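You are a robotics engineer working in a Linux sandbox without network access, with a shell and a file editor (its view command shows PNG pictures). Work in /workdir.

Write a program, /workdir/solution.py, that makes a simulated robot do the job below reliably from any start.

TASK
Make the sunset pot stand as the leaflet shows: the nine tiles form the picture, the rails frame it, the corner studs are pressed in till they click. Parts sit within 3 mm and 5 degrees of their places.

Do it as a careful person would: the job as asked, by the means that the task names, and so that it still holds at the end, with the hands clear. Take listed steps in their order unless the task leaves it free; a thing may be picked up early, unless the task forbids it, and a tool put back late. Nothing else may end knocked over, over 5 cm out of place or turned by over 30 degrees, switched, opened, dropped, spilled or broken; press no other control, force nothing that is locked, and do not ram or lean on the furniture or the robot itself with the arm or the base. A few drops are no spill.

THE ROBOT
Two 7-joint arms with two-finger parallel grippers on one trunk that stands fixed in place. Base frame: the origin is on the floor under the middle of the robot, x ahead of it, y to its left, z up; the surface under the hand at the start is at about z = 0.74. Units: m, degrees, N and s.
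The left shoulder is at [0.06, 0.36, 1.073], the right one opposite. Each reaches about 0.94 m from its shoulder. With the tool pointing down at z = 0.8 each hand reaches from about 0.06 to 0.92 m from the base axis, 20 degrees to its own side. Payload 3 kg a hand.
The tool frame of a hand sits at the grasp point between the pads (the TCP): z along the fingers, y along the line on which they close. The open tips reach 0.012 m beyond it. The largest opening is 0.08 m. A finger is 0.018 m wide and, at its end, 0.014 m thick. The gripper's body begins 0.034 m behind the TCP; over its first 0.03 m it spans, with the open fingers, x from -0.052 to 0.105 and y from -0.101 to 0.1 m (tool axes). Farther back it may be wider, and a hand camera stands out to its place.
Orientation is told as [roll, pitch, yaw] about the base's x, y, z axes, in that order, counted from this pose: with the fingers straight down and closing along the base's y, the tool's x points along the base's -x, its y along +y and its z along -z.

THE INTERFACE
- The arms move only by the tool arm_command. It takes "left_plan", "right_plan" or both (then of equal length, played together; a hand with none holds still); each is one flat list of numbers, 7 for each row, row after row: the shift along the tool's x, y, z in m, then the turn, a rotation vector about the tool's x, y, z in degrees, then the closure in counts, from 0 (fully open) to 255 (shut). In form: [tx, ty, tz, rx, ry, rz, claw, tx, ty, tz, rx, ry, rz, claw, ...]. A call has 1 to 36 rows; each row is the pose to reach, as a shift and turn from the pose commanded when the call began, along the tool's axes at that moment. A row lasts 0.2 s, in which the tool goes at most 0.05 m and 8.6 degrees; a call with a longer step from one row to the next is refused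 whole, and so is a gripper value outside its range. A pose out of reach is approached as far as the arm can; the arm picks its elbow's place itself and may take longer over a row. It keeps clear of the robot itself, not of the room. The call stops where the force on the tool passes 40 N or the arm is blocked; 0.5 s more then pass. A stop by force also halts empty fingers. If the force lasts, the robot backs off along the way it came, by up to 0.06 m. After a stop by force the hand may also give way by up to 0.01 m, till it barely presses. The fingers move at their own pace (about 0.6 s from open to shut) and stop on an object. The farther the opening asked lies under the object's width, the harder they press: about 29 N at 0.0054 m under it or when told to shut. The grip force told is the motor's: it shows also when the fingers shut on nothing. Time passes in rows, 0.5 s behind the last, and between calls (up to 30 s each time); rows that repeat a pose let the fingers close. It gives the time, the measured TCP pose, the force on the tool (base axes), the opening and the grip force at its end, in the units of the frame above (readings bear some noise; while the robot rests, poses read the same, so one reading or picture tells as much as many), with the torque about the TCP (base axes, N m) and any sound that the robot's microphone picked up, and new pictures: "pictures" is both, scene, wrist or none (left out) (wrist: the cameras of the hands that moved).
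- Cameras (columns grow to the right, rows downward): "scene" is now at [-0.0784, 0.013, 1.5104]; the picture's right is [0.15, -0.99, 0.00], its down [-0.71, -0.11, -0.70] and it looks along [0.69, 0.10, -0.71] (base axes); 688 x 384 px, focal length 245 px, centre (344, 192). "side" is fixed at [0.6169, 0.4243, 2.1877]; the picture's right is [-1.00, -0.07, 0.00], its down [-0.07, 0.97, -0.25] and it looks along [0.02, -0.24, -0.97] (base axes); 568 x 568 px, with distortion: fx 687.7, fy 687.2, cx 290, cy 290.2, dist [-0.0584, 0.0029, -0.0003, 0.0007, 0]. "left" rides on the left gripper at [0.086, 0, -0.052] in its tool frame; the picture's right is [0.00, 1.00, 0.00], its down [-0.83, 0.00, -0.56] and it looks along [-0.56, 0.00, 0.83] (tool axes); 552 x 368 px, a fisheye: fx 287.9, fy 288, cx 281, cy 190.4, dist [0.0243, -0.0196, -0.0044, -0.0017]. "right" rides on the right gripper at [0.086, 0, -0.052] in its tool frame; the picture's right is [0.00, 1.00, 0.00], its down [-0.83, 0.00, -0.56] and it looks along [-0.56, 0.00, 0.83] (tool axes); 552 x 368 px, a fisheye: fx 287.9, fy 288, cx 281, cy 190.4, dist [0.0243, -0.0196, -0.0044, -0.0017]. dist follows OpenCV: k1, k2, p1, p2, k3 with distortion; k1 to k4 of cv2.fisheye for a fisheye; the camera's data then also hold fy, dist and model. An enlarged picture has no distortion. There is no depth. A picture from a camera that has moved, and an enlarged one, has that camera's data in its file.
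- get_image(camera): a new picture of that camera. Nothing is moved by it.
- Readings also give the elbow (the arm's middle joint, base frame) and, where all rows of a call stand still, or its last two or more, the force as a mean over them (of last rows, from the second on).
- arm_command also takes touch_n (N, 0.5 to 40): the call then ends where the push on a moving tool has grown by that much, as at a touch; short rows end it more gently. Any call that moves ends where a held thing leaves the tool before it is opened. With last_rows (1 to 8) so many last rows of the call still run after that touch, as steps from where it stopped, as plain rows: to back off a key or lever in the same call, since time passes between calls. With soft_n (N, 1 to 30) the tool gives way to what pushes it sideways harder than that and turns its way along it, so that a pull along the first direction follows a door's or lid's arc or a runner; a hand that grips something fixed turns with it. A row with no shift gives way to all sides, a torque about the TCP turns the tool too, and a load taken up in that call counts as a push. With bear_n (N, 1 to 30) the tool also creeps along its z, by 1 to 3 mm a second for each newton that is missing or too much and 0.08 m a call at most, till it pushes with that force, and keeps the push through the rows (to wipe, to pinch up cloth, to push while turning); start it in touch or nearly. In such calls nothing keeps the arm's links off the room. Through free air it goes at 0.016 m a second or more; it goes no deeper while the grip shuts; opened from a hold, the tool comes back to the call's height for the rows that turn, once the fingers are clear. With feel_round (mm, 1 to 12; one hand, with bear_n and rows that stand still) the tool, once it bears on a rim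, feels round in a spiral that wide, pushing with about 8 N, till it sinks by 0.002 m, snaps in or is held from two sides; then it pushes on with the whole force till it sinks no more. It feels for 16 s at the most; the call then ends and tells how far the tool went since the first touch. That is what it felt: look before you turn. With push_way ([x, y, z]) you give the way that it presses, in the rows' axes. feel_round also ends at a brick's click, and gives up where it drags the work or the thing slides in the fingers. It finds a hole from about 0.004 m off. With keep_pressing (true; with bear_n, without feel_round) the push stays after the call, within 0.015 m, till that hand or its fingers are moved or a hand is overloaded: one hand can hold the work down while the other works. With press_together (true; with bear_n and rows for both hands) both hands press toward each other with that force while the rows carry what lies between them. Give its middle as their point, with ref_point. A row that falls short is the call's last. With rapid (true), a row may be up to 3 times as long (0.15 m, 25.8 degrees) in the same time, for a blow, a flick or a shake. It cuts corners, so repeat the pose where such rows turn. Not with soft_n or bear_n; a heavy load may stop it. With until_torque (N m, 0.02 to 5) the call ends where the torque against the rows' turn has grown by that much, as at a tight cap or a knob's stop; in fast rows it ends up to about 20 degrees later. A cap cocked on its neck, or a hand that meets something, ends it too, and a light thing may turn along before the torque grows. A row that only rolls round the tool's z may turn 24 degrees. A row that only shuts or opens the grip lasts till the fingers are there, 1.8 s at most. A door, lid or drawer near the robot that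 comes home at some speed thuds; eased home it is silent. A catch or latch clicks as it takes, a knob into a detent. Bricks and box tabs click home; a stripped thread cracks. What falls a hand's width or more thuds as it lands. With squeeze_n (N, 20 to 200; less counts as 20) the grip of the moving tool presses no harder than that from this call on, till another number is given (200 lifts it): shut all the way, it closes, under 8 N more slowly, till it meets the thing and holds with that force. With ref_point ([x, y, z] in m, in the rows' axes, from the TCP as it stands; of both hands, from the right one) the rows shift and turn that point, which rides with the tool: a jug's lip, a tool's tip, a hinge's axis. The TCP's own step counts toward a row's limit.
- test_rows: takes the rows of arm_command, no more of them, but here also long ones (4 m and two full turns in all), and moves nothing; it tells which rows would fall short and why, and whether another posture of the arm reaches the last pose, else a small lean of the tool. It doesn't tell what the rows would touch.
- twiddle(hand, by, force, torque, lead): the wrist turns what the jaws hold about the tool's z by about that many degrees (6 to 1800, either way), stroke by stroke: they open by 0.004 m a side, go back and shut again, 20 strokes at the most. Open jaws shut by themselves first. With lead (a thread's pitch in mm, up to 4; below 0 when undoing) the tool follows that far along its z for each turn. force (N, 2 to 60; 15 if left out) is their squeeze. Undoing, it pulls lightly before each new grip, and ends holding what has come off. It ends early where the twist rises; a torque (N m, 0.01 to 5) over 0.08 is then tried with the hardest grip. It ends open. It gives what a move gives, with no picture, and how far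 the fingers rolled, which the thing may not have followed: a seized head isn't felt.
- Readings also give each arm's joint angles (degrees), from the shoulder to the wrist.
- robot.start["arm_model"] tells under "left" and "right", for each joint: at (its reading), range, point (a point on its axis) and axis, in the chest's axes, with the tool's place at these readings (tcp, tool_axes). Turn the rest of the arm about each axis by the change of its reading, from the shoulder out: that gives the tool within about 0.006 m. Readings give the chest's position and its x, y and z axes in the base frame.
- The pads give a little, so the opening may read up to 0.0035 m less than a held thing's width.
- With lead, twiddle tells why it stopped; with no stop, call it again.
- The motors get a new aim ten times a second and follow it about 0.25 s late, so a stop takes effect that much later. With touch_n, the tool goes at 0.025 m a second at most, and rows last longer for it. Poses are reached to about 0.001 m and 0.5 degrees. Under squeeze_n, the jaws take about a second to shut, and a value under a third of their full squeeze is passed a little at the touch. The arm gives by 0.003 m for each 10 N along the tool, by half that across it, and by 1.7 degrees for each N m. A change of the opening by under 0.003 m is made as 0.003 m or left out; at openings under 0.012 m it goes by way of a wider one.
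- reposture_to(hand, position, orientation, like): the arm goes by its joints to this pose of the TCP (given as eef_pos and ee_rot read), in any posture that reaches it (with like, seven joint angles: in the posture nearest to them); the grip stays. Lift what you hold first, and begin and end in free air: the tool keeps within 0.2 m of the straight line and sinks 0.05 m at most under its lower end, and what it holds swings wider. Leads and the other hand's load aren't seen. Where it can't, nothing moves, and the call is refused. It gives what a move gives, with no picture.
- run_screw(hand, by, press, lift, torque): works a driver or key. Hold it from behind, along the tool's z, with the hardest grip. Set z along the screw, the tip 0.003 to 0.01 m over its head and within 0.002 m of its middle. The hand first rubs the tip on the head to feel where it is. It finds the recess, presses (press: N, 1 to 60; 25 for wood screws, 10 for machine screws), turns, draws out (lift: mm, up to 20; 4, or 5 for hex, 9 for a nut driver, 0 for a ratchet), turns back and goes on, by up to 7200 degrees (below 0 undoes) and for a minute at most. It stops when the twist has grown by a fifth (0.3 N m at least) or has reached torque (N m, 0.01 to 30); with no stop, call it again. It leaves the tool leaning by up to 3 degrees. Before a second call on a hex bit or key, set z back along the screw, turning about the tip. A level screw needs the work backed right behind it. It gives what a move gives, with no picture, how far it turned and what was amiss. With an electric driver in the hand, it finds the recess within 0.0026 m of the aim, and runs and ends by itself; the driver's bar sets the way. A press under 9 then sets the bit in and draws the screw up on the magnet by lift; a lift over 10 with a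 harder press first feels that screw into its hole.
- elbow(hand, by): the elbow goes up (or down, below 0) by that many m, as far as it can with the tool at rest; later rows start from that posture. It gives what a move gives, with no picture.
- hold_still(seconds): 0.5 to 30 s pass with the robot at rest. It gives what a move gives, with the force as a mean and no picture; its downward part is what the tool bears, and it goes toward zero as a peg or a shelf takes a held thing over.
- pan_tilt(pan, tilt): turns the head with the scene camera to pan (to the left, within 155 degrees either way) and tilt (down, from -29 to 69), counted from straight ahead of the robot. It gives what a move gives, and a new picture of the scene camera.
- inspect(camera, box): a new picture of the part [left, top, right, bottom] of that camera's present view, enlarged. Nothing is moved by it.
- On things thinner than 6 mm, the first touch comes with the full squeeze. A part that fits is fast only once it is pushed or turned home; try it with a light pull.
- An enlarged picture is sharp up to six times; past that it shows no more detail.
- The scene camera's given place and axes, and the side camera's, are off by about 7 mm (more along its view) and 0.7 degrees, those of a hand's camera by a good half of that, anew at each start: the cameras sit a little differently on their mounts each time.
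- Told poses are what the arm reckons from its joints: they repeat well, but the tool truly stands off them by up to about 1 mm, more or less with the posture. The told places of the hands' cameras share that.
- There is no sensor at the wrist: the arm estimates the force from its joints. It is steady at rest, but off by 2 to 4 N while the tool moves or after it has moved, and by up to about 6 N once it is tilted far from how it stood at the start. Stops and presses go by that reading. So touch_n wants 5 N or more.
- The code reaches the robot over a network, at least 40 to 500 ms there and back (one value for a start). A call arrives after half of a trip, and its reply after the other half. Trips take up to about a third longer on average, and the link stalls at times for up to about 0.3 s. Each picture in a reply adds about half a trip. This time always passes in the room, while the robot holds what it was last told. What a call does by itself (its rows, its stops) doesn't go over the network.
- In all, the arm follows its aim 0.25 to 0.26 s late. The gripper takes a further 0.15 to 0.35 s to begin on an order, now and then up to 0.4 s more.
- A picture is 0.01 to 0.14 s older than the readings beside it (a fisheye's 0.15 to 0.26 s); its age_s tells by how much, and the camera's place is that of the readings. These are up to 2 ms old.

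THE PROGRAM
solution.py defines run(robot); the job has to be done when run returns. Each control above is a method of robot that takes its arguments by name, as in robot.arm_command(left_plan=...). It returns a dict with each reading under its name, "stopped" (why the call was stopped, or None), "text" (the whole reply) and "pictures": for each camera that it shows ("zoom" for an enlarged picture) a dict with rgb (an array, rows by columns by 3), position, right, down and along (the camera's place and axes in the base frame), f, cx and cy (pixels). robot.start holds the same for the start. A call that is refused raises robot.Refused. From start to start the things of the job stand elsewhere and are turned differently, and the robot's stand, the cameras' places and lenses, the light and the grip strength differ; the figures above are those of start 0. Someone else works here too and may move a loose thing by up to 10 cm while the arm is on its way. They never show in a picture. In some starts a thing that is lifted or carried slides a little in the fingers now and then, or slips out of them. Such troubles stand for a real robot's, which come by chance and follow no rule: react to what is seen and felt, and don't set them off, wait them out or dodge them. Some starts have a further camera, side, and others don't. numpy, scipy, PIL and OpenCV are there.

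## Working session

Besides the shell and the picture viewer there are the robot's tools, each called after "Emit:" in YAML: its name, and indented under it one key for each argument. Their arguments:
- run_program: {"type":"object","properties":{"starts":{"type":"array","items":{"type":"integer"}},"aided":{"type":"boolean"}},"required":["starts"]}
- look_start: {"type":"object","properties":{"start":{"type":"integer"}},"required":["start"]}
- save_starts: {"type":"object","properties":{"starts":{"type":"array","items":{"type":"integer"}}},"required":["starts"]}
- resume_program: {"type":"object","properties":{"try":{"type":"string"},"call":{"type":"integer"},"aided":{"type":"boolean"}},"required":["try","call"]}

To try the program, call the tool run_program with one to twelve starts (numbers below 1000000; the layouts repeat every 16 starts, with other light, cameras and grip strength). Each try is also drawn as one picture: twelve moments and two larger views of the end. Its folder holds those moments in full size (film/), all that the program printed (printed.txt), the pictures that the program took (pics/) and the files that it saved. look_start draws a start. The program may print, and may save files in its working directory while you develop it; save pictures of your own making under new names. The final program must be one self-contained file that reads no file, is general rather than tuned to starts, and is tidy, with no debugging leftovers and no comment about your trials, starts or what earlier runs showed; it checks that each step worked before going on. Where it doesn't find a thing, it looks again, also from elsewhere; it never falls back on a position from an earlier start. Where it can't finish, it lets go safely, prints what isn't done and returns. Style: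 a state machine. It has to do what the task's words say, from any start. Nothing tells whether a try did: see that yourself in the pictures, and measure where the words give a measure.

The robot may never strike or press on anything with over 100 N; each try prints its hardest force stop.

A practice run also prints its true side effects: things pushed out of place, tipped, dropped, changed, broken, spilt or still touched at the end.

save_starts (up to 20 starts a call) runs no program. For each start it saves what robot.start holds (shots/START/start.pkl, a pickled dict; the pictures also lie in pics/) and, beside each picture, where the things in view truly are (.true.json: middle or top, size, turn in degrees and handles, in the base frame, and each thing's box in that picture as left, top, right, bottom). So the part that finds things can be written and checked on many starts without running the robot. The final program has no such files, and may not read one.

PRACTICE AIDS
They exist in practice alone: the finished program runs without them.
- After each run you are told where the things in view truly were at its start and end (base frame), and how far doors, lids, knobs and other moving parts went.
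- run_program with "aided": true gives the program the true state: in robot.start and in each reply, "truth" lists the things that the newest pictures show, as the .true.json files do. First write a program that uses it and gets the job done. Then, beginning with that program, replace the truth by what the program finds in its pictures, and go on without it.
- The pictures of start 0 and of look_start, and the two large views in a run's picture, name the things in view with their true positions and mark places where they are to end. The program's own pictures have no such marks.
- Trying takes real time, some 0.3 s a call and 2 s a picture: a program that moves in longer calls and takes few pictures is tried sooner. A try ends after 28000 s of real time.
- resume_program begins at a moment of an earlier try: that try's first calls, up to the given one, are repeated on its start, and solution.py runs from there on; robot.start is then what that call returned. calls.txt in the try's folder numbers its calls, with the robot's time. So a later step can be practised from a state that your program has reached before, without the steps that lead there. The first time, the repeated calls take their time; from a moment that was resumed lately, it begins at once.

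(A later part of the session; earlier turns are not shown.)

```bash
cd /workdir && cat src/00_head* src/10_geometry* src/20_fitting* src/30_kit*
```

```text
"""Builds the sunset pot stand: nine tiles, four rails and four corner studs on their base."""

from contextlib import suppress
from copy import copy
from dataclasses import dataclass, replace
from functools import cached_property, reduce
from itertools import cycle, product

import cv2
import numpy as np
from numpy.linalg import norm
from scipy.optimize import least_squares, linprog
from scipy.spatial.transform import Rotation


# --------------------------------------------------------------------------
# Rigid poses (4 x 4 matrices) and boxes
# --------------------------------------------------------------------------

def rigid(shift=(0, 0, 0), turn=(0, 0, 0)):
    """The pose with this origin, turned by a rotation vector in degrees."""
    pose = np.eye(4)
    pose[:3, :3] = cv2.Rodrigues(np.radians(np.asarray(turn, float)))[0]
    pose[:3, 3] = shift
    return pose


def level(x, y, z, yaw=0.0):
    return rigid((x, y, z), (0, 0, yaw))


def from_axes(origin, x, y, z):
    u, _, vt = np.linalg.svd(np.array([x, y, z], float).T)
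    pose = rigid(origin)
    pose[:3, :3] = u @ vt
    return pose


def inverse(pose):
    out = np.eye(4)
    out[:3, :3] = pose[:3, :3].T
    out[:3, 3] = -pose[:3, :3].T @ pose[:3, 3]
    return out


def to_world(pose, points):
    return np.asarray(points, float) @ pose[:3, :3].T + pose[:3, 3]


def to_local(pose, points):
    return (np.asarray(points, float) - pose[:3, 3]) @ pose[:3, :3]


def shifted(pose, shift):
    out = pose.copy()
    out[:3, 3] += shift
    return out


def raised(pose, height):
    return shifted(pose, (0, 0, height))


def nudged(pose, shift, turn):
    """The pose shifted, and turned about its own origin, in world axes."""
    out = shifted(pose, shift)
    out[:3, :3] = rigid(turn=turn)[:3, :3] @ pose[:3, :3]
    return out


def turn_of(pose):
    return Rotation.from_matrix(pose[:3, :3]).as_rotvec(degrees=True)


def yaw_of(pose):
    return np.degrees(np.arctan2(pose[1, 0], pose[0, 0]))


def tilt_of(pose):
    return np.degrees(np.arccos(np.clip(pose[2, 2], -1, 1)))


def wrap(angle, period=360.0):
    return (angle + period / 2) % period - period / 2


def unit(vector):
    return vector / (norm(vector, axis=-1, keepdims=True) + 1e-12)


def apart(a, b):
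    """Distance and angle between two poses."""
    return norm(a[:3, 3] - b[:3, 3]), norm(turn_of(inverse(a) @ b))


def slide(a, b):
    """The level motion that takes the pose a over the pose b."""
    return level(*b[:2, 3], 0, yaw_of(b)) @ inverse(level(*a[:2, 3], 0, yaw_of(a)))


def between(a, b, share):
    pose = a @ rigid(turn=share * turn_of(inverse(a) @ b))
    pose[:3, 3] = a[:3, 3] + share * (b[:3, 3] - a[:3, 3])
    return pose


class Box:
    def __init__(self, pose, half):
        self.pose, self.half = pose, np.asarray(half, float)

    @staticmethod
    def spanning(x, y, z):
        low, high = np.sort([x, y, z]).T
        return Box(rigid((low + high) / 2), (high - low) / 2)

    def at(self, pose):
        return Box(pose @ self.pose, self.half)

    def grown(self, by):
        return Box(self.pose, self.half + by)

    def corners(self):
        return to_world(self.pose, np.array(list(product((-1, 1), repeat=3))) * self.half)

    def edges(self):
        corners = self.corners()
        return [(corners[i], corners[i | bit]) for i in range(8) for bit in (1, 2, 4) if not i & bit]

    def distance(self, points):
        """Signed distance of points from the box."""
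        out = abs(to_local(self.pose, points)) - self.half
        return norm(np.maximum(out, 0), axis=-1) + np.minimum(out.max(-1), 0)

    def hides(self, eye, points):
        """Which of the points lie in or behind the box, seen from the eye."""
        start = to_local(self.pose, eye)
        ray = to_local(self.pose, points) - start + 1e-12
        a, b = (-self.half - start) / ray, (self.half - start) / ray
        enter, leave = np.minimum(a, b).max(-1), np.maximum(a, b).min(-1)
        return (enter < leave) & (enter < 1) & (leave > 0)


def hidden(boxes, eye, points):
    out = np.zeros(points.shape[:-1], bool)
    for box in boxes:
        out |= box.hides(eye, points)
    return out


def clearance(boxes, points):
    return min((box.distance(points).min() for box in boxes), default=1.0)


def separation(first, second):
    """A lower bound on the gap between two lists of boxes; below 0 where they overlap."""
    if not first or not second:
        return 1.0
    a, b = (np.array([box.pose for box in boxes]) for boxes in (first, second))
    half_a, half_b = (np.array([box.half for box in boxes])[..., None] for boxes in (first, second))
    i, j = np.indices((len(a), len(b))).reshape(2, -1)
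    back = a[i, :3, :3].swapaxes(1, 2)
    turn, shift = back @ b[j, :3, :3], back @ (b[j, :3, 3:] - a[i, :3, 3:])

    def widest_gap(axes, pairs):
        gaps = abs(axes @ shift[pairs]) - abs(axes) @ half_a[i[pairs]] - abs(axes @ turn[pairs]) @ half_b[j[pairs]]
        return np.where(norm(axes, axis=2) > 0.5, gaps[..., 0], -1).max(1)

    own = np.broadcast_to(np.eye(3), turn.shape)
    gap = widest_gap(np.hstack([own, turn.swapaxes(1, 2)]), slice(None))
    close = gap < 0.008
    if close.any():
        skew = unit(np.cross(own[close, :, None], turn.swapaxes(1, 2)[close, None]).reshape(-1, 9, 3))
        gap[close] = np.maximum(gap[close], widest_gap(skew, close))
    return gap.min()


# --------------------------------------------------------------------------
# Fitting known shapes to the edges in enlarged pictures
# --------------------------------------------------------------------------

class Shape:
    """A solid made of boxes, with sample points along its edges."""

    def __init__(self, boxes, spacing, radii=None, edges=None, most_per_edge=99):
        """The edges are the given sharp ones, or else those of the boxes, rounded by the radii."""
        self.boxes = boxes
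        self.corners = np.vstack([box.corners() for box in boxes])
        if edges:
            edges = [(a, b, np.zeros((2, 3))) for a, b in edges]
        else:
            edges = [(a, b, radius * np.diag(np.sign(a - box.pose[:3, 3]))[np.isclose(a, b)])
                     for box, radius in zip(boxes, radii or [0] * len(boxes)) for a, b in box.edges()]
        samples = []
        for a, b, bevel in edges:
            count = min(max(1, round(norm(b - a) / spacing)), most_per_edge)
            samples += [(a + (k + 0.5) / count * (b - a), unit(b - a), bevel) for k in range(count)]
        self.points, self.directions, self.bevels = map(np.array, zip(*samples))

    def outline(self, pose, view):
        """Where the sample points appear in a view, and which of them show no edge there."""
        sight = to_local(pose, view.eye) - self.points
        facing = (self.bevels @ sight[..., None])[..., 0]
        crease = (facing > 0).all(1)
        bulge = unit(np.where(crease[:, None], 1.0, abs(facing[:, ::-1])))
        points = to_world(pose, self.points + ((bulge - 1)[..., None] * self.bevels).sum(1))
        soft = crease & (norm(self.bevels[:, 0], axis=1) * view.f > 4.5 * norm(sight, axis=1))
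        core = [box.grown(-0.0004) for box in self.at(pose)]
        return points, soft | hidden(core, view.eye, to_world(pose, self.points))

    def at(self, pose):
        return [box.at(pose) for box in self.boxes]

    def joined(self, other, pose):
        """This shape with another fixed to it at this pose, of which every third sample counts."""
        whole, turn = copy(self), pose[:3, :3].T
        whole.boxes = self.boxes + other.at(pose)
        whole.points = np.vstack([self.points, to_world(pose, other.points[::3])])
        whole.directions = np.vstack([self.directions, other.directions[::3] @ turn])
        whole.bevels = np.vstack([self.bevels, other.bevels[::3] @ turn])
        return whole


def told_pose(picture):
    return from_axes(*(picture[key] for key in ("position", "right", "down", "along")))


class View:
    """A picture without distortion, its camera's pose, and what blocks its sight."""

    def __init__(self, picture, mount=np.eye(4), cast=1.0):
        self.rgb = picture["rgb"]
        self.image = cv2.GaussianBlur(np.float32(self.rgb / cast), (0, 0), 0.7)
        self.told = told_pose(picture)
        self.pose = self.told @ mount
        self.f = picture["f"]
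        self.centre = np.array([picture["cx"], picture["cy"]]) - 0.5
        self.size = np.array(self.rgb.shape[1::-1])
        self.blockers = []

    @property
    def eye(self):
        return self.pose[:3, 3]

    def within(self, frame):
        """The same view, told in the axes of this frame."""
        view, back = copy(self), inverse(frame)
        view.pose, view.blockers = back @ self.pose, [box.at(back) for box in self.blockers]
        return view

    def project(self, points):
        local = to_local(self.pose, points)
        return local[..., :2] / np.maximum(local[..., 2:], 1e-4) * self.f + self.centre

    def on_level(self, pixels, z):
        """Where the rays through these pixels meet the height z."""
        flat = (np.asarray(pixels, float) - self.centre) / self.f
        rays = np.concatenate([flat, np.ones_like(flat[..., :1])], -1) @ self.pose[:3, :3].T
        return self.eye + rays * (z - self.eye[2]) / rays[..., 2:]

    def holds(self, pixels, margin=4):
        return ((pixels > margin) & (pixels < self.size - 1 - margin)).all(-1)

    def sample(self, pixels, image=None):
        pixels = np.asarray(pixels, np.float32)
        return cv2.remap(self.image if image is None else image, pixels[..., 0], pixels[..., 1],
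                         cv2.INTER_LINEAR, borderMode=cv2.BORDER_REPLICATE)

    def yellowness(self, points):
        """The usual hue at these points, from 0 for red to 1 for yellow; NaN if they are out of sight."""
        pixels = self.project(points)
        seen = self.holds(pixels) & ~hidden(self.blockers, self.eye, points)
        red, green, blue = self.sample(pixels[None])[0, seen].T
        return np.median((green - blue) / np.maximum(red - blue, 1)) if seen.sum() > 9 else np.nan


def freedom(xy=0.0, yaw=0.0, z=0.0, tilt=0.0):
    """How far a pose may be off (m, degrees): one row of shift and turn per direction."""
    rows = np.diag([xy, xy, z, tilt, tilt, yaw])
    return rows[rows.any(1)]


class EdgeScan:
    """The contrast across the visible edges of a shape in one view, by offset."""
    FINEST = 0.0003   # offsets count in pixels or, where those are finer, in this length
    STEP = 0.5

    def __init__(self, view, shape, pose, free, others, reach=None):
        points, behind = shape.outline(pose, view)
        seen = view.holds(view.project(points)) & ~behind & ~hidden([*others, *view.blockers], view.eye, points)
        self.count = seen.sum()
        if not self.count:
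            return
        points, self.axes = points[seen], abs(shape.directions[seen]).argmax(1)
        self.pixels = view.project(points)
        grain = np.maximum(self.FINEST * view.f / norm(points - view.eye, axis=1, keepdims=True), 1)
        along = grain * unit(view.project(points + 1e-4 * shape.directions[seen] @ pose[:3, :3].T) - self.pixels)
        across = along[:, ::-1] * (1, -1)
        moves = free[:, None, :3] + np.cross(np.radians(free[:, None, 3:]), points - pose[:3, 3])
        self.slope = ((view.project(points + 0.01 * moves) - self.pixels) * across / grain ** 2).sum(-1).T / 0.01
        reach = reach or min(np.ceil(3 * norm(self.slope, axis=1).max()) + 3, 150)
        offsets = np.arange(-reach - self.STEP, reach + 1.5 * self.STEP, self.STEP)
        line = self.pixels[:, None] + offsets[:, None] * across[:, None]
        strips = [view.sample(line + k * along[:, None]) for k in (-2.4, -1.2, 0, 1.2, 2.4)]
        colour = np.mean(strips, 0)
        self.offsets = offsets[1:-1]
        self.contrast = norm(colour[:, 2:] - colour[:, :-2], axis=2)
        self.askew = norm(strips[-1] + strips[-2] - strips[0] - strips[1], axis=2)[:, 1:-1] / 7.2
        low = np.roll(self.contrast, 1, 1), np.roll(self.contrast, -1, 1)
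        crest = (self.contrast >= low[0]) & (self.contrast > low[1])
        crest[:, [0, -1]] = False
        strength = np.maximum(self.contrast - 1.5 * self.askew - 1.0, 0)
        self.merit = crest * strength / (strength + 8)
        bend = np.minimum(low[0] - 2 * self.contrast + low[1], -1e-6)
        self.crests = self.offsets + 0.5 * self.STEP * (low[0] - low[1]) / bend

    def nearest(self, width):
        """Offset and merit of the best crest near each sample."""
        best = (self.merit * np.exp(-0.5 * (self.offsets / width) ** 2)).argmax(1)
        rows = np.arange(self.count)
        return np.clip(self.crests[rows, best], -99, 99), self.merit[rows, best]

    def support(self, steps, width):
        """The summed merit that the edges would meet after each of these steps."""
        spread = width / self.STEP
        field = np.zeros_like(self.merit)
        for k in range(-int(2 * spread), int(2 * spread) + 1):
            np.maximum(field, np.roll(self.merit, k, 1) * np.float32(np.exp(-0.5 * (k / spread) ** 2)), out=field)
        field[:, [0, -1]] = 0
        index = np.rint((steps @ self.slope.T - self.offsets[0]) / self.STEP).astype(int)
        return field[np.arange(self.count), np.clip(index, 0, len(self.offsets) - 1)].sum(1)


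@dataclass
class Fit:
    pose: np.ndarray
    share: float = 0.0     # of the visible edge samples, those that lie on an edge of the picture
    weakest: float = 0.0   # the same for the edges along x or along y, whichever fit worse
    merit: float = 0.0     # the share, weighted by the edges' contrast
    count: int = 0         # visible edge samples

    def passes(self, share):
        return self.share > share and self.weakest > 0.7 * share


def scan_views(views, *arguments):
    return [scan for scan in (EdgeScan(view, *arguments) for view in views) if scan.count]


def search_step(scans, size):
    """The step within the freedom that lays most edges on contrast, by a narrowing random search."""
    random = np.random.default_rng(0)
    steps = np.vstack([np.zeros(size), random.normal(size=(2500, size))])
    scale = np.maximum(np.sqrt(np.mean(np.vstack([scan.slope for scan in scans]) ** 2, 0)), 1e-6)
    width = np.clip(0.25 * scale.max(), 1.5, 6)
    for width in np.geomspace(width, 0.8, 6):
        score = sum(scan.support(steps, width) for scan in scans) * (1 - 0.008 * (steps ** 2).sum(1))
        best = steps[np.argsort(-score)[:30]]
        jitter = random.normal(size=(900, size)) * np.minimum(0.6 * width / scale, 0.5)
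        steps = np.vstack([best, np.repeat(best, 30, 0) + jitter])
    return best[0]


def fit_shape(views, shape, pose, free, others=(), search=True):
    """The pose near the given one at which the shape's edges meet those in the views."""
    gone = np.zeros(len(free))
    for width in [None] * search + [2.0, 1.5, 1.0, 1.0]:
        scans = scan_views(views, shape, pose, free, others, width and 2 * width + 1)
        if sum(scan.count for scan in scans) < 10:
            return Fit(pose)
        if width is None:
            step = search_step(scans, len(free))
        else:
            offset, merit = np.hstack([scan.nearest(width) for scan in scans])
            slope = np.vstack([scan.slope for scan in scans])
            step = np.zeros(len(free))
            for _ in range(4):
                weight = 2 * merit / (1 + ((offset - slope @ step) / (0.6 * width)) ** 2)
                step = np.linalg.solve(slope.T * weight @ slope + np.eye(len(free)), slope.T * weight @ offset - gone)
        gone += step
        pose = nudged(pose, *np.split(step @ free, 2))
    merit *= abs(offset - slope @ step) < 1.0
    met, axes = merit > 0.2, np.concatenate([scan.axes for scan in scans])
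    weakest = min((met[axes == axis].mean() for axis in (0, 1) if np.sum(axes == axis) > 5), default=0.0)
    return Fit(pose, met.mean(), weakest, merit.mean(), len(met))


def best_fit(view, shape, pose, freedoms, others=()):
    """The fit within the first and narrowest freedom, unless a wider one gives a clearly better fit."""
    best = None
    for free in freedoms:
        fit = fit_shape([view], shape, pose, free, others)
        best = fit if not best or fit.merit > best.merit + 0.06 else best
        if best.passes(0.88):
            break
    DEBUG_FIT(view, shape, pose, best)
    return best


# --------------------------------------------------------------------------
# The kit and the hand, in metres
# --------------------------------------------------------------------------

def block(half_x, half_y, low, high):
    return Box.spanning((-half_x, half_x), (-half_y, half_y), (low, high))


def square_edges(half, z):
    corners = [np.array([a * half, b * half, z]) for a, b in ((1, 1), (-1, 1), (-1, -1), (1, -1))]
    return list(zip(corners, corners[1:] + corners[:1]))


QUARTER_TURNS = [level(0, 0, 0, yaw) for yaw in (0, 90, 180, 270)]

# The base has its origin on the bed that takes the tiles; a groove and a rim run round the bed.
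BASE_HALF, RIM_INNER, BED_HALF = 0.103, 0.0965, 0.0795
GROOVE_DEPTH, GROOVE_MIDDLE = 0.004, 0.088
BASE_THICK, BASE_HEIGHT = 0.012, 0.014
BASE = Shape(
    [block(BASE_HALF, BASE_HALF, -BASE_THICK, -GROOVE_DEPTH), block(BED_HALF, BED_HALF, -BASE_THICK, 0)]
    + [Box.spanning((RIM_INNER, BASE_HALF), (-BASE_HALF, BASE_HALF), (-BASE_THICK, 0)).at(turn)
       for turn in QUARTER_TURNS],
    0.005,
    edges=square_edges(BASE_HALF, 0) + square_edges(RIM_INNER, 0) + square_edges(BED_HALF, 0)
    + square_edges(BASE_HALF, -BASE_THICK) + square_edges(RIM_INNER, -GROOVE_DEPTH)
    + square_edges(BED_HALF, -GROOVE_DEPTH))

TABLE_Z, BOARD_THICK = 0.74, 0.010
LEAFLET_LEAN = 25.0
BOARD_HALF = np.array([0.165, 0.40])
BOARD = Shape([block(*BOARD_HALF, -BOARD_THICK, 0)], 0.012, radii=(0.001,))

# Parts have their origin in the middle. A tile's x points to the picture's top, its y to the left.
TILE_HALF, TILE_THICK, TILE_PITCH = 0.026, 0.010, 0.053
RAIL_HALF, RAIL_HALF_LENGTH = 0.008, 0.0785
CAP_HALF, CAP_THICK, STEM_HALF, STUD_HEIGHT = 0.013, 0.009, 0.008, 0.0255
STUD_LEAN = 72.0   # tilt of a stud that lies on its side
TILE = Shape([block(TILE_HALF, TILE_HALF, -0.002, TILE_THICK / 2), block(0.0256, 0.0256, -TILE_THICK / 2, -0.002)],
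             0.003, radii=(0.0008, 0.0004))
RAIL = Shape([block(RAIL_HALF_LENGTH, RAIL_HALF, -RAIL_HALF, RAIL_HALF)], 0.002, radii=(0.0015,),
             most_per_edge=32)
STUD = Shape([block(CAP_HALF, CAP_HALF, STUD_HEIGHT / 2 - CAP_THICK, STUD_HEIGHT / 2),
              block(STEM_HALF, STEM_HALF, -STUD_HEIGHT / 2, STUD_HEIGHT / 2 - CAP_THICK)],
             0.002, radii=(0.002, 0.0011))


@dataclass(eq=False)
class Kind:
    name: str
    shape: Shape
    count: int
    width: float       # between the fingers
    tolerance: tuple   # shifts and turns by which such a part may be off its place
    alike: list        # the turns that leave it looking the same

    @property
    def half(self):
        return self.shape.corners.max(0)


TILES = Kind("tile", TILE, 9, 2 * TILE_HALF, (0.0023, 0.0023, 0.003, 6.0, 6.0, 3.0), [np.eye(4)])
RAILS = Kind("rail", RAIL, 4, 2 * RAIL_HALF, (0.0028, 0.003, 0.003, 10.0, 2.5, 2.0), QUARTER_TURNS[::2])
STUDS = Kind("stud", STUD, 4, 2 * CAP_HALF, (0.0025, 0.0025, 0.0035, 6.0, 6.0, 6.0), QUARTER_TURNS)
KINDS = (TILES, RAILS, STUDS)


@dataclass(eq=False)
class Part:
    kind: Kind
    pose: np.ndarray
    face: int = None   # for a tile, its place in the picture, row by row
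    quality: float = 0.0

    @property
    def boxes(self):
        return self.kind.shape.at(self.pose)

    @property
    def middle(self):
        return self.pose[:3, 3]

    def surroundings(self, margin):
        return np.vstack([box.grown(margin).corners() for box in self.boxes])

    def at(self, frame):
        return replace(self, pose=frame @ self.pose)
```

```bash
cd /workdir && cat src/35_hand* src/40_finding*
```

```text
@dataclass(eq=False)
class Place:
    """Where a part belongs, in the base's frame."""
    kind: Kind
    pose: np.ndarray
    face: int = None

    @property
    def outward(self):
        return np.sign(np.round(self.pose[:3, 3], 3)) * (1, 1, 0)

    @property
    def rank(self):
        """Places are filled by rank: in the leaflet's steps, and the tiles from the middle outward."""
        return KINDS.index(self.kind), np.count_nonzero(self.outward)

    def takes(self, part):
        return part.kind is self.kind and part.face == self.face

    def seat(self, pose):
        """Of the poses in which a part fills this place, the one nearest to the given pose."""
        return min((self.pose @ alike for alike in self.kind.alike), key=lambda seat: apart(seat, pose)[1])

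    def filled_by(self, pose):
        off = inverse(self.seat(pose)) @ pose
        return (abs(np.r_[off[:3, 3], turn_of(off)]) < self.kind.tolerance).all()

    def __str__(self):
        ahead, left = self.outward[:2].astype(int)
        words = [("", "far", "near")[ahead], ("", "left", "right")[left]]
        return f"the {' '.join(filter(None, words)) or 'middle'} {self.kind.name}"


PLACES = (
    [Place(TILES, level((1 - face // 3) * TILE_PITCH, (1 - face % 3) * TILE_PITCH, TILE_THICK / 2), face)
     for face in (4, 1, 5, 7, 3, 2, 8, 0, 6)]
    + [Place(RAILS, turn @ level(0, GROOVE_MIDDLE, RAIL_HALF - GROOVE_DEPTH)) for turn in QUARTER_TURNS]
    + [Place(STUDS, turn @ level(GROOVE_MIDDLE, GROOVE_MIDDLE, STUD_HEIGHT / 2 - GROOVE_DEPTH))
       for turn in QUARTER_TURNS])

# The hand, in the tool's frame.
TIP, WIDEST_GAP = 0.0124, 0.08
PAD_HALF, FINGER_THICK = 0.009, 0.014
DOWN = np.diag([-1.0, 1.0, -1.0, 1.0])
LENS = from_axes((0.0865, 0, -0.052), (0, 1, 0), (-0.8268, 0, -0.5625), (-0.5625, 0, 0.8268))
HAND_BODY = [Box.spanning((-0.02, 0.02), (-0.102, 0.102), (-0.065, -0.034)),
             Box.spanning((-0.032, 0.032), (-0.104, 0.104), (-0.11, -0.065)),
             Box.spanning((-0.052, 0), (-0.024, 0.024), (-0.11, -0.043)),
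             Box.spanning((0, 0.117), (-0.02, 0.02), (-0.11, -0.044)),
             Box.spanning((-0.05, 0.05), (-0.05, 0.095), (-0.26, -0.107))]


def fingers(gap):
    boxes = []
    for side in (1, -1):
        pad, shank = side * (gap / 2 + np.array([(0, FINGER_THICK), (0.008, 0.027)]))
        boxes += [Box.spanning((-PAD_HALF, PAD_HALF), pad, (-0.006, TIP)),
                  Box.spanning((-0.0105, 0.0105), shank, (-0.034, -0.006))]
    return boxes


def hand_boxes(tool, gap):
    return [box.at(tool) for box in fingers(gap) + HAND_BODY]


def finger_marks(gap):
    """The edges of the pads that the hand's own camera sees well."""
    edges = np.array([[(7.31, 2.0, 11.06), (7.31, 10.0, 11.06)], [(8.61, 9.53, -4.61), (8.61, 9.53, 7.39)],
                      [(8.61, 2.0, -5.09), (8.61, 9.0, -5.09)], [(-8.99, 2.0, -5.16), (-8.99, 8.0, -5.16)],
                      [(5.81, 8.1, -5.61), (-7.19, 8.1, -5.61)]]) / 1000 + (0, gap / 2, 0)
    return Shape(HAND_BODY[-1:], 0.001, edges=[*edges, *edges * (1, -1, 1)])


def tool_pose(position, yaw=0.0, lean=(0, 0)):
    """The tool pointing down, turned by the yaw, then leaning by a level rotation vector."""
    return rigid(position, (*lean, 0)) @ level(0, 0, 0, yaw) @ DOWN


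def lean_of(tool):
    axis = np.array([tool[1, 2], -tool[0, 2]])
    return unit(axis) * np.degrees(np.arctan2(norm(axis), -tool[2, 2]))


# --------------------------------------------------------------------------
# Finding the things in pictures
# --------------------------------------------------------------------------

class TopView:
    """A view redrawn as seen from straight above, for things at the height z."""

    def __init__(self, view, z, x_range, y_range, cell):
        x, y = np.meshgrid(np.arange(*x_range, cell), np.arange(*y_range, cell), indexing="ij")
        self.cell, self.points = cell, np.dstack([x, y, np.full_like(x, z)])
        pixels = view.project(self.points)
        self.seen = view.holds(pixels, 1) & ~hidden(view.blockers, view.eye, self.points)
        blur = 0.3 * cell * view.f / norm(self.points.mean((0, 1)) - view.eye)
        self.colour = view.sample(pixels, cv2.GaussianBlur(view.image, (0, 0), max(blur, 0.3))) + 1

    def inside(self, pose, half):
        return (abs(to_local(pose, self.points)[..., :2]) < half).all(-1)

    @cached_property
    def saturation(self):
        return np.ptp(self.colour, axis=2) / self.colour.max(2)

    def tint(self, board):
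        """Brightness, redness and blueness, all as logarithms against the board's own colour."""
        own = self.colour[self.inside(board, BOARD_HALF) & self.seen]
        pale = own[(own[:, 2] > 0.65 * own[:, 0]) & (own[:, 2] < own[:, 0])]
        red, green, blue = np.log(self.colour / (np.median(pale, 0) if len(pale) > 50 else (225, 210, 180))).T
        return green.T, (red - green).T, (blue - green).T

    def stamp(self, half_length, half_width, yaw=0.0, size=None):
        """A filter that averages over a turned rectangle."""
        reach = int((size or np.hypot(half_length, half_width)) / self.cell) + 1
        x, y = np.mgrid[-reach:reach + 1, -reach:reach + 1] * self.cell
        local = abs(to_local(level(0, 0, 0, yaw), np.dstack([x, y, 0 * x])))
        kernel = ((local[..., 0] < half_length) & (local[..., 1] < half_width)).astype(np.float32)
        return kernel / kernel.sum()


def colour_cast(rgb):
    """The tint of a camera's picture of a room, in which most things are grey."""
    colours = cv2.blur(np.float32(rgb), (5, 5)).reshape(-1, 3) + 1
    colours = colours[np.argsort(colours.max(1))][len(colours) // 10:-len(colours) // 10]
    return np.median(colours / colours.mean(1, keepdims=True), 0)


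def peaks(score, least, radius, most):
    score, found = score.astype(np.float32), []
    while len(found) < most and score.max() > least:
        row, column = np.unravel_index(score.argmax(), score.shape)
        found.append((row, column))
        score = cv2.circle(np.ascontiguousarray(score), (int(column), int(row)), int(radius), least, -1)
    return found


def outlines(mask):
    found = cv2.findContours(mask.astype(np.uint8), cv2.RETR_EXTERNAL, cv2.CHAIN_APPROX_NONE)[0]
    return sorted(found, key=cv2.contourArea, reverse=True)


def opened(mask, size):
    kernel = cv2.getStructuringElement(cv2.MORPH_ELLIPSE, (size, size))
    return cv2.morphologyEx(mask.astype(np.uint8), cv2.MORPH_OPEN, kernel)


def four_corners(outline):
    """Top left, top right, bottom right and bottom left corner of a four-sided outline."""
    points = outline[:, 0].astype(float)
    rough = [points[np.argmax(points @ way)] for way in ((-1, -1), (1, -1), (1, 1), (-1, 1))]
    sides = []
    for a, b in zip(rough, rough[1:] + rough[:1]):
        outward = unit(b - a)[::-1] * (1, -1)
        near = points[norm(points - (a + b) / 2, axis=1) < 0.33 * norm(b - a)].astype(np.float32)
        dx, dy, x, y = cv2.fitLine(near, cv2.DIST_HUBER, 0, 0.01, 0.01).ravel()
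        x, y = (x, y) + 0.5 * outward
        sides.append(np.cross((x, y, 1), (x + dx, y + dy, 1)))
    corners = np.array([np.cross(sides[k - 1], sides[k]) for k in range(4)])
    return corners[:, :2] / corners[:, 2:]


def spot_empty_base(view):
    """A rough pose of the bare base: the one large square of warm wood colour."""
    z = TABLE_Z + BOARD_THICK + BASE_HEIGHT
    top = TopView(view, z, (0.5, 1.0), (-0.6, 0.7), 0.002)
    red, green, blue = np.moveaxis(top.colour, -1, 0)
    wood = top.seen & (blue < 0.62 * red) & (green < 0.88 * red) & (green > 0.55 * red) & (blue < green)
    wood = cv2.morphologyEx(wood.astype(np.uint8), cv2.MORPH_CLOSE, np.ones((3, 3)))
    for outline in outlines(opened(wood, 41)):
        (column, row), size, angle = cv2.minAreaRect(outline)
        if all(abs(side * top.cell - 2 * BASE_HALF) < 0.04 for side in size):
            return level(*top.points[round(row), round(column)], wrap(-angle, 90))
    return None


def spot_board(view, base):
    """A rough pose of the board: the large oblong of wood that the base stands on."""
    x, y, z = base[:3, 3] - (0, 0, BASE_HEIGHT)
    top = TopView(view, z, (x - 0.35, x + 0.25), (y - 0.7, y + 0.7), 0.004)
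    red, green, blue = np.moveaxis(top.colour, -1, 0)
    wood = np.float32(top.seen & (blue < 0.92 * red) & (green < red))
    inner, outer = (cv2.filter2D(wood, -1, top.stamp(*BOARD_HALF + margin)) for margin in (0, 0.03))
    return level(*top.points[peaks(inner - 0.6 * outer, -1, 1, 1)[0]])


def spot_rim(view, board):
    """A rough pose of the base, whatever lies on it: a square frame of warm wood colour."""
    x, y, z = board[:3, 3] + (0, 0, BASE_HEIGHT - 0.003)
    top = TopView(view, z, (x - 0.28, x + 0.28), (y - 0.4, y + 0.4), 0.002)
    light, red, blue = top.tint(board)
    wood, dark = np.float32(top.seen & (blue < -0.15) & (red > 0.08)), np.float32(top.seen & (light < -0.25) & (red > 0))
    yaws, scores = np.arange(-44, 45, 2), []
    for yaw in yaws:
        inner, outer, beyond = (np.float32(top.stamp(half, half, yaw, 0.17) > 0) for half in (0.094, 0.104, 0.114))
        scores.append(cv2.filter2D(wood + dark, -1, 2 * outer - inner - beyond, borderType=cv2.BORDER_CONSTANT))
    which, *at = np.unravel_index(np.argmax(scores), np.shape(scores))
    return along_sight(view, level(*top.points[tuple(at)], yaws[which]), board[2, 3] + BASE_HEIGHT)


def spot_table(view, board):
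    """The table top round the board: the grey-green area, as a box."""
    top = TopView(view, TABLE_Z, (0.4, 1.1), (-0.8, 1.0), 0.004)
    light, red, blue = top.tint(board)
    green = (red < -0.1) & (red > -0.35) & (blue > 0.06) & (blue < 0.35) & (light > -0.8)
    area = outlines(opened(top.seen & green | top.inside(board, BOARD_HALF + 0.015), 5))[0][:, 0]
    rim = to_local(board, top.points[area[:, 1], area[:, 0]])
    low, high = np.percentile(rim, (2, 98), axis=0)
    return Box.spanning((low[0], 0.5), (low[1], high[1]), (-BOARD_THICK - 0.04, -BOARD_THICK)).at(board)


class Leaflet:
    """Where the leaflet stands, and the nine tile faces in its view from above."""
    FACE = 24

    def __init__(self, wall, picture):
        self.wall = wall
        n = self.FACE
        self.faces = [picture[r * n:(r + 1) * n, c * n:(c + 1) * n] for r in range(3) for c in range(3)]

    @classmethod
    def read(cls, view):
        darkest = view.image.min(2)
        shade = view.image / np.median(view.image[darkest >= np.percentile(darkest, 88)], 0)
        return next(filter(None, (cls.on_paper(view, shade, white) for white in (0.83, 0.88, 0.77, 0.91, 0.7))), None)

    @classmethod
    def on_paper(cls, view, shade, white):
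        """The leaflet, if all that is lighter than this shade holds a four-sided sheet with drawings."""
        darkest, lightest = shade.min(2), shade.max(2)
        sheets = outlines(opened((darkest > white) & (darkest > 0.87 * lightest), 3))
        if not sheets or not 0.2 < cv2.contourArea(cv2.convexHull(sheets[0])) / darkest.size < 0.75:
            return None
        sheet = cv2.fillConvexPoly(np.zeros(darkest.shape, np.uint8), cv2.convexHull(sheets[0]), 1)
        corners = four_corners(outlines(sheet)[0])
        drawings = [outline for outline in outlines(opened((sheet > 0) & (darkest < 0.6), 3))
                    if 0.02 < cv2.contourArea(outline) / sheet.sum() < 0.2]
        four_sided = abs(cv2.contourArea(np.float32(corners)) / sheet.sum() - 1) < 0.05
        if len(drawings) < 5 or not four_sided or not view.holds(corners[2:], -20).all():
            return None
        last = min(drawings, key=lambda outline: norm(outline[:, 0].mean(0) - corners[2]))
        size = 6 * cls.FACE
        frame = size * (0.5 + np.array([(-1, -1), (1, -1), (1, 1), (-1, 1)]) * BASE_HALF / BED_HALF / 2) - 0.5
        warp = cv2.getPerspectiveTransform(np.float32(four_corners(last)), np.float32(frame))
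        picture = cv2.warpPerspective(view.image, warp, (size, size))
        picture = cv2.resize(picture, None, fx=0.5, fy=0.5, interpolation=cv2.INTER_AREA)
        if np.mean(picture.min(2) < 0.6 * picture.max(2)) < 0.5:
            return None
        right, left = view.on_level(corners[2:], TABLE_Z)
        foot = level(*(left + right) / 2, np.degrees(np.arctan2(*(left - right)[1::-1])) - 90)
        half = norm(left - right) / 2
        wall = Box.spanning((0, 0.1), (-half, half), (-0.01, 0.3)).at(foot @ rigid(turn=(0, LEAFLET_LEAN, 0)))
        return cls(wall, picture)

    def likeness(self, view, pose):
        """How well the tile at this pose matches each face (rows) at each quarter turn (columns)."""
        ticks = (0.5 - (np.arange(2 * self.FACE) + 0.5) / (2 * self.FACE)) * TILE_PITCH
        x, y = np.meshgrid(ticks, ticks, indexing="ij")
        points = to_world(pose, np.dstack([x, y, np.full_like(x, TILE_THICK / 2)]))
        pixels = view.project(points)
        seen = view.holds(pixels, 0) & ~hidden(view.blockers, view.eye, points)
        seen = seen[::2, ::2][2:-2, 2:-2]
        if seen.mean() < 0.6:
            return np.zeros((9, 4))
        face = traits(cv2.resize(view.sample(pixels), None, fx=0.5, fy=0.5, interpolation=cv2.INTER_AREA), seen)
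        return np.array([[face @ traits(np.rot90(drawn, k), seen) for k in range(4)] for drawn in self.faces])


def traits(face, seen):
    """A unit vector of a face's colours, of their layout and of its fine detail, whatever the light."""
    face = np.ascontiguousarray(face[2:-2, 2:-2])
    smooth = cv2.GaussianBlur(face, (0, 0), 0.7)
    detail = (smooth - cv2.GaussianBlur(face, (0, 0), 2.5))[seen]
    smooth = smooth[seen]
    kinds = smooth - smooth.mean(), smooth - smooth.mean(0), detail
    return unit(np.concatenate([unit(kind.ravel()) for kind in kinds]))


def spot_tiles(top, free, faces):
    """Rough poses of tiles: places where a disc looks like the middle of one of the faces."""
    if not faces:
        return []
    radius = int(0.021 / top.cell)
    rows, columns = np.nonzero(np.hypot(*np.mgrid[-radius:radius + 1, -radius:radius + 1]) <= radius)
    offsets = (np.c_[rows, columns, 0 * rows] - (radius, radius, 0))[(rows + columns) % 2 == 0]
    yaws = np.arange(0, 360, 10)
    patterns = []
    for face, yaw in product(faces, yaws):
        at = np.float32((0.5 - to_local(level(0, 0, 0, yaw), offsets * top.cell) / TILE_PITCH) * len(face) - 0.5)
        patterns.append(cv2.remap(face, at[None, :, 1], at[None, :, 0], cv2.INTER_LINEAR)[0])

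    def describe(discs):
        whole, layout = discs - discs.mean((1, 2), keepdims=True), discs - discs.mean(1, keepdims=True)
        return unit(np.hstack([unit(kind.reshape(len(discs), -1)) for kind in (whole, layout)]))

    vivid = cv2.blur(top.saturation, (radius, radius)) > 0.27
    usable = cv2.erode(np.uint8(top.seen), np.ones((2 * radius + 3,) * 2), borderValue=0) > 0
    rows, columns = np.nonzero(vivid & usable & free)
    score, best = np.zeros(top.seen.shape), np.zeros(top.seen.shape, int)
    patterns = describe(np.array(patterns)).T
    for start in range(0, len(rows), 2000):
        r, c = rows[start:start + 2000], columns[start:start + 2000]
        match = describe(top.colour[r[:, None] + offsets[:, 0], c[:, None] + offsets[:, 1]]) @ patterns
        score[r, c], best[r, c] = match.max(1), match.argmax(1)
    return [level(*top.points[at] - (0, 0, TILE_THICK / 2), yaws[best[at] % len(yaws)])
            for at in peaks(score, 0.7, 0.04 / top.cell, 12)]


def centred_on_paint(top, pose):
    """The pose moved to the middle of the strongly coloured patch that it lies in."""
    painted = top.points[top.seen & ((top.saturation > 0.36) | (top.colour.max(2) < 70))]
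    for _ in range(5):
        patch = painted[norm(painted - pose[:3, 3], axis=1) < 0.04]
        if len(patch):
            pose = shifted(pose, (patch.mean(0) - pose[:3, 3]) * (1, 1, 0))
    return pose


def brownness(top, board):
    """1 where the view is as dark a brown as the rails, else 0."""
    light, red, blue = top.tint(board)
    return np.float32(top.seen & (light < -0.5) & (red > 0.08) & (light + red < -0.3) & (blue > -0.19))


def spot_rail(top, brown):
    """A rough pose of a rail: the best bar of brown, if there is one."""
    if brown.sum() * top.cell ** 2 < 0.0012:
        return None
    yaws = np.arange(0, 180, 4)
    cover = np.array([cv2.filter2D(brown, -1, top.stamp(RAIL_HALF_LENGTH + 0.004, RAIL_HALF + 0.002, yaw),
                                   borderType=cv2.BORDER_CONSTANT) for yaw in yaws])
    which, *at = np.unravel_index(cover.argmax(), cover.shape)
    return level(*top.points[tuple(at)], yaws[which]) if cover.max() > 0.45 else None


def whiteness(top, board):
    """From 0 to 1: as colourless as a stud, and lighter than the table."""
    light, red, blue = top.tint(board)
    return (np.clip((blue - 0.04) / 0.04, 0, 1) * np.clip((0.3 - blue) / 0.05, 0, 1) * (red < 0.05)
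            * np.clip((light + 0.2 + 4 * np.minimum(red + 0.085, 0.06)) / 0.1, 0, 1) * top.seen)


def spot_studs(top, free, board):
    """Rough poses of studs: small white spots."""
    white = np.float32(whiteness(top, board) * free)
    inner, outer = (cv2.filter2D(white, -1, top.stamp(half, half)) for half in (0.012, 0.035))
    return [level(*top.points[at]) for at in peaks((inner - outer) * free, 0.25, 0.026 / top.cell, 12)]
```

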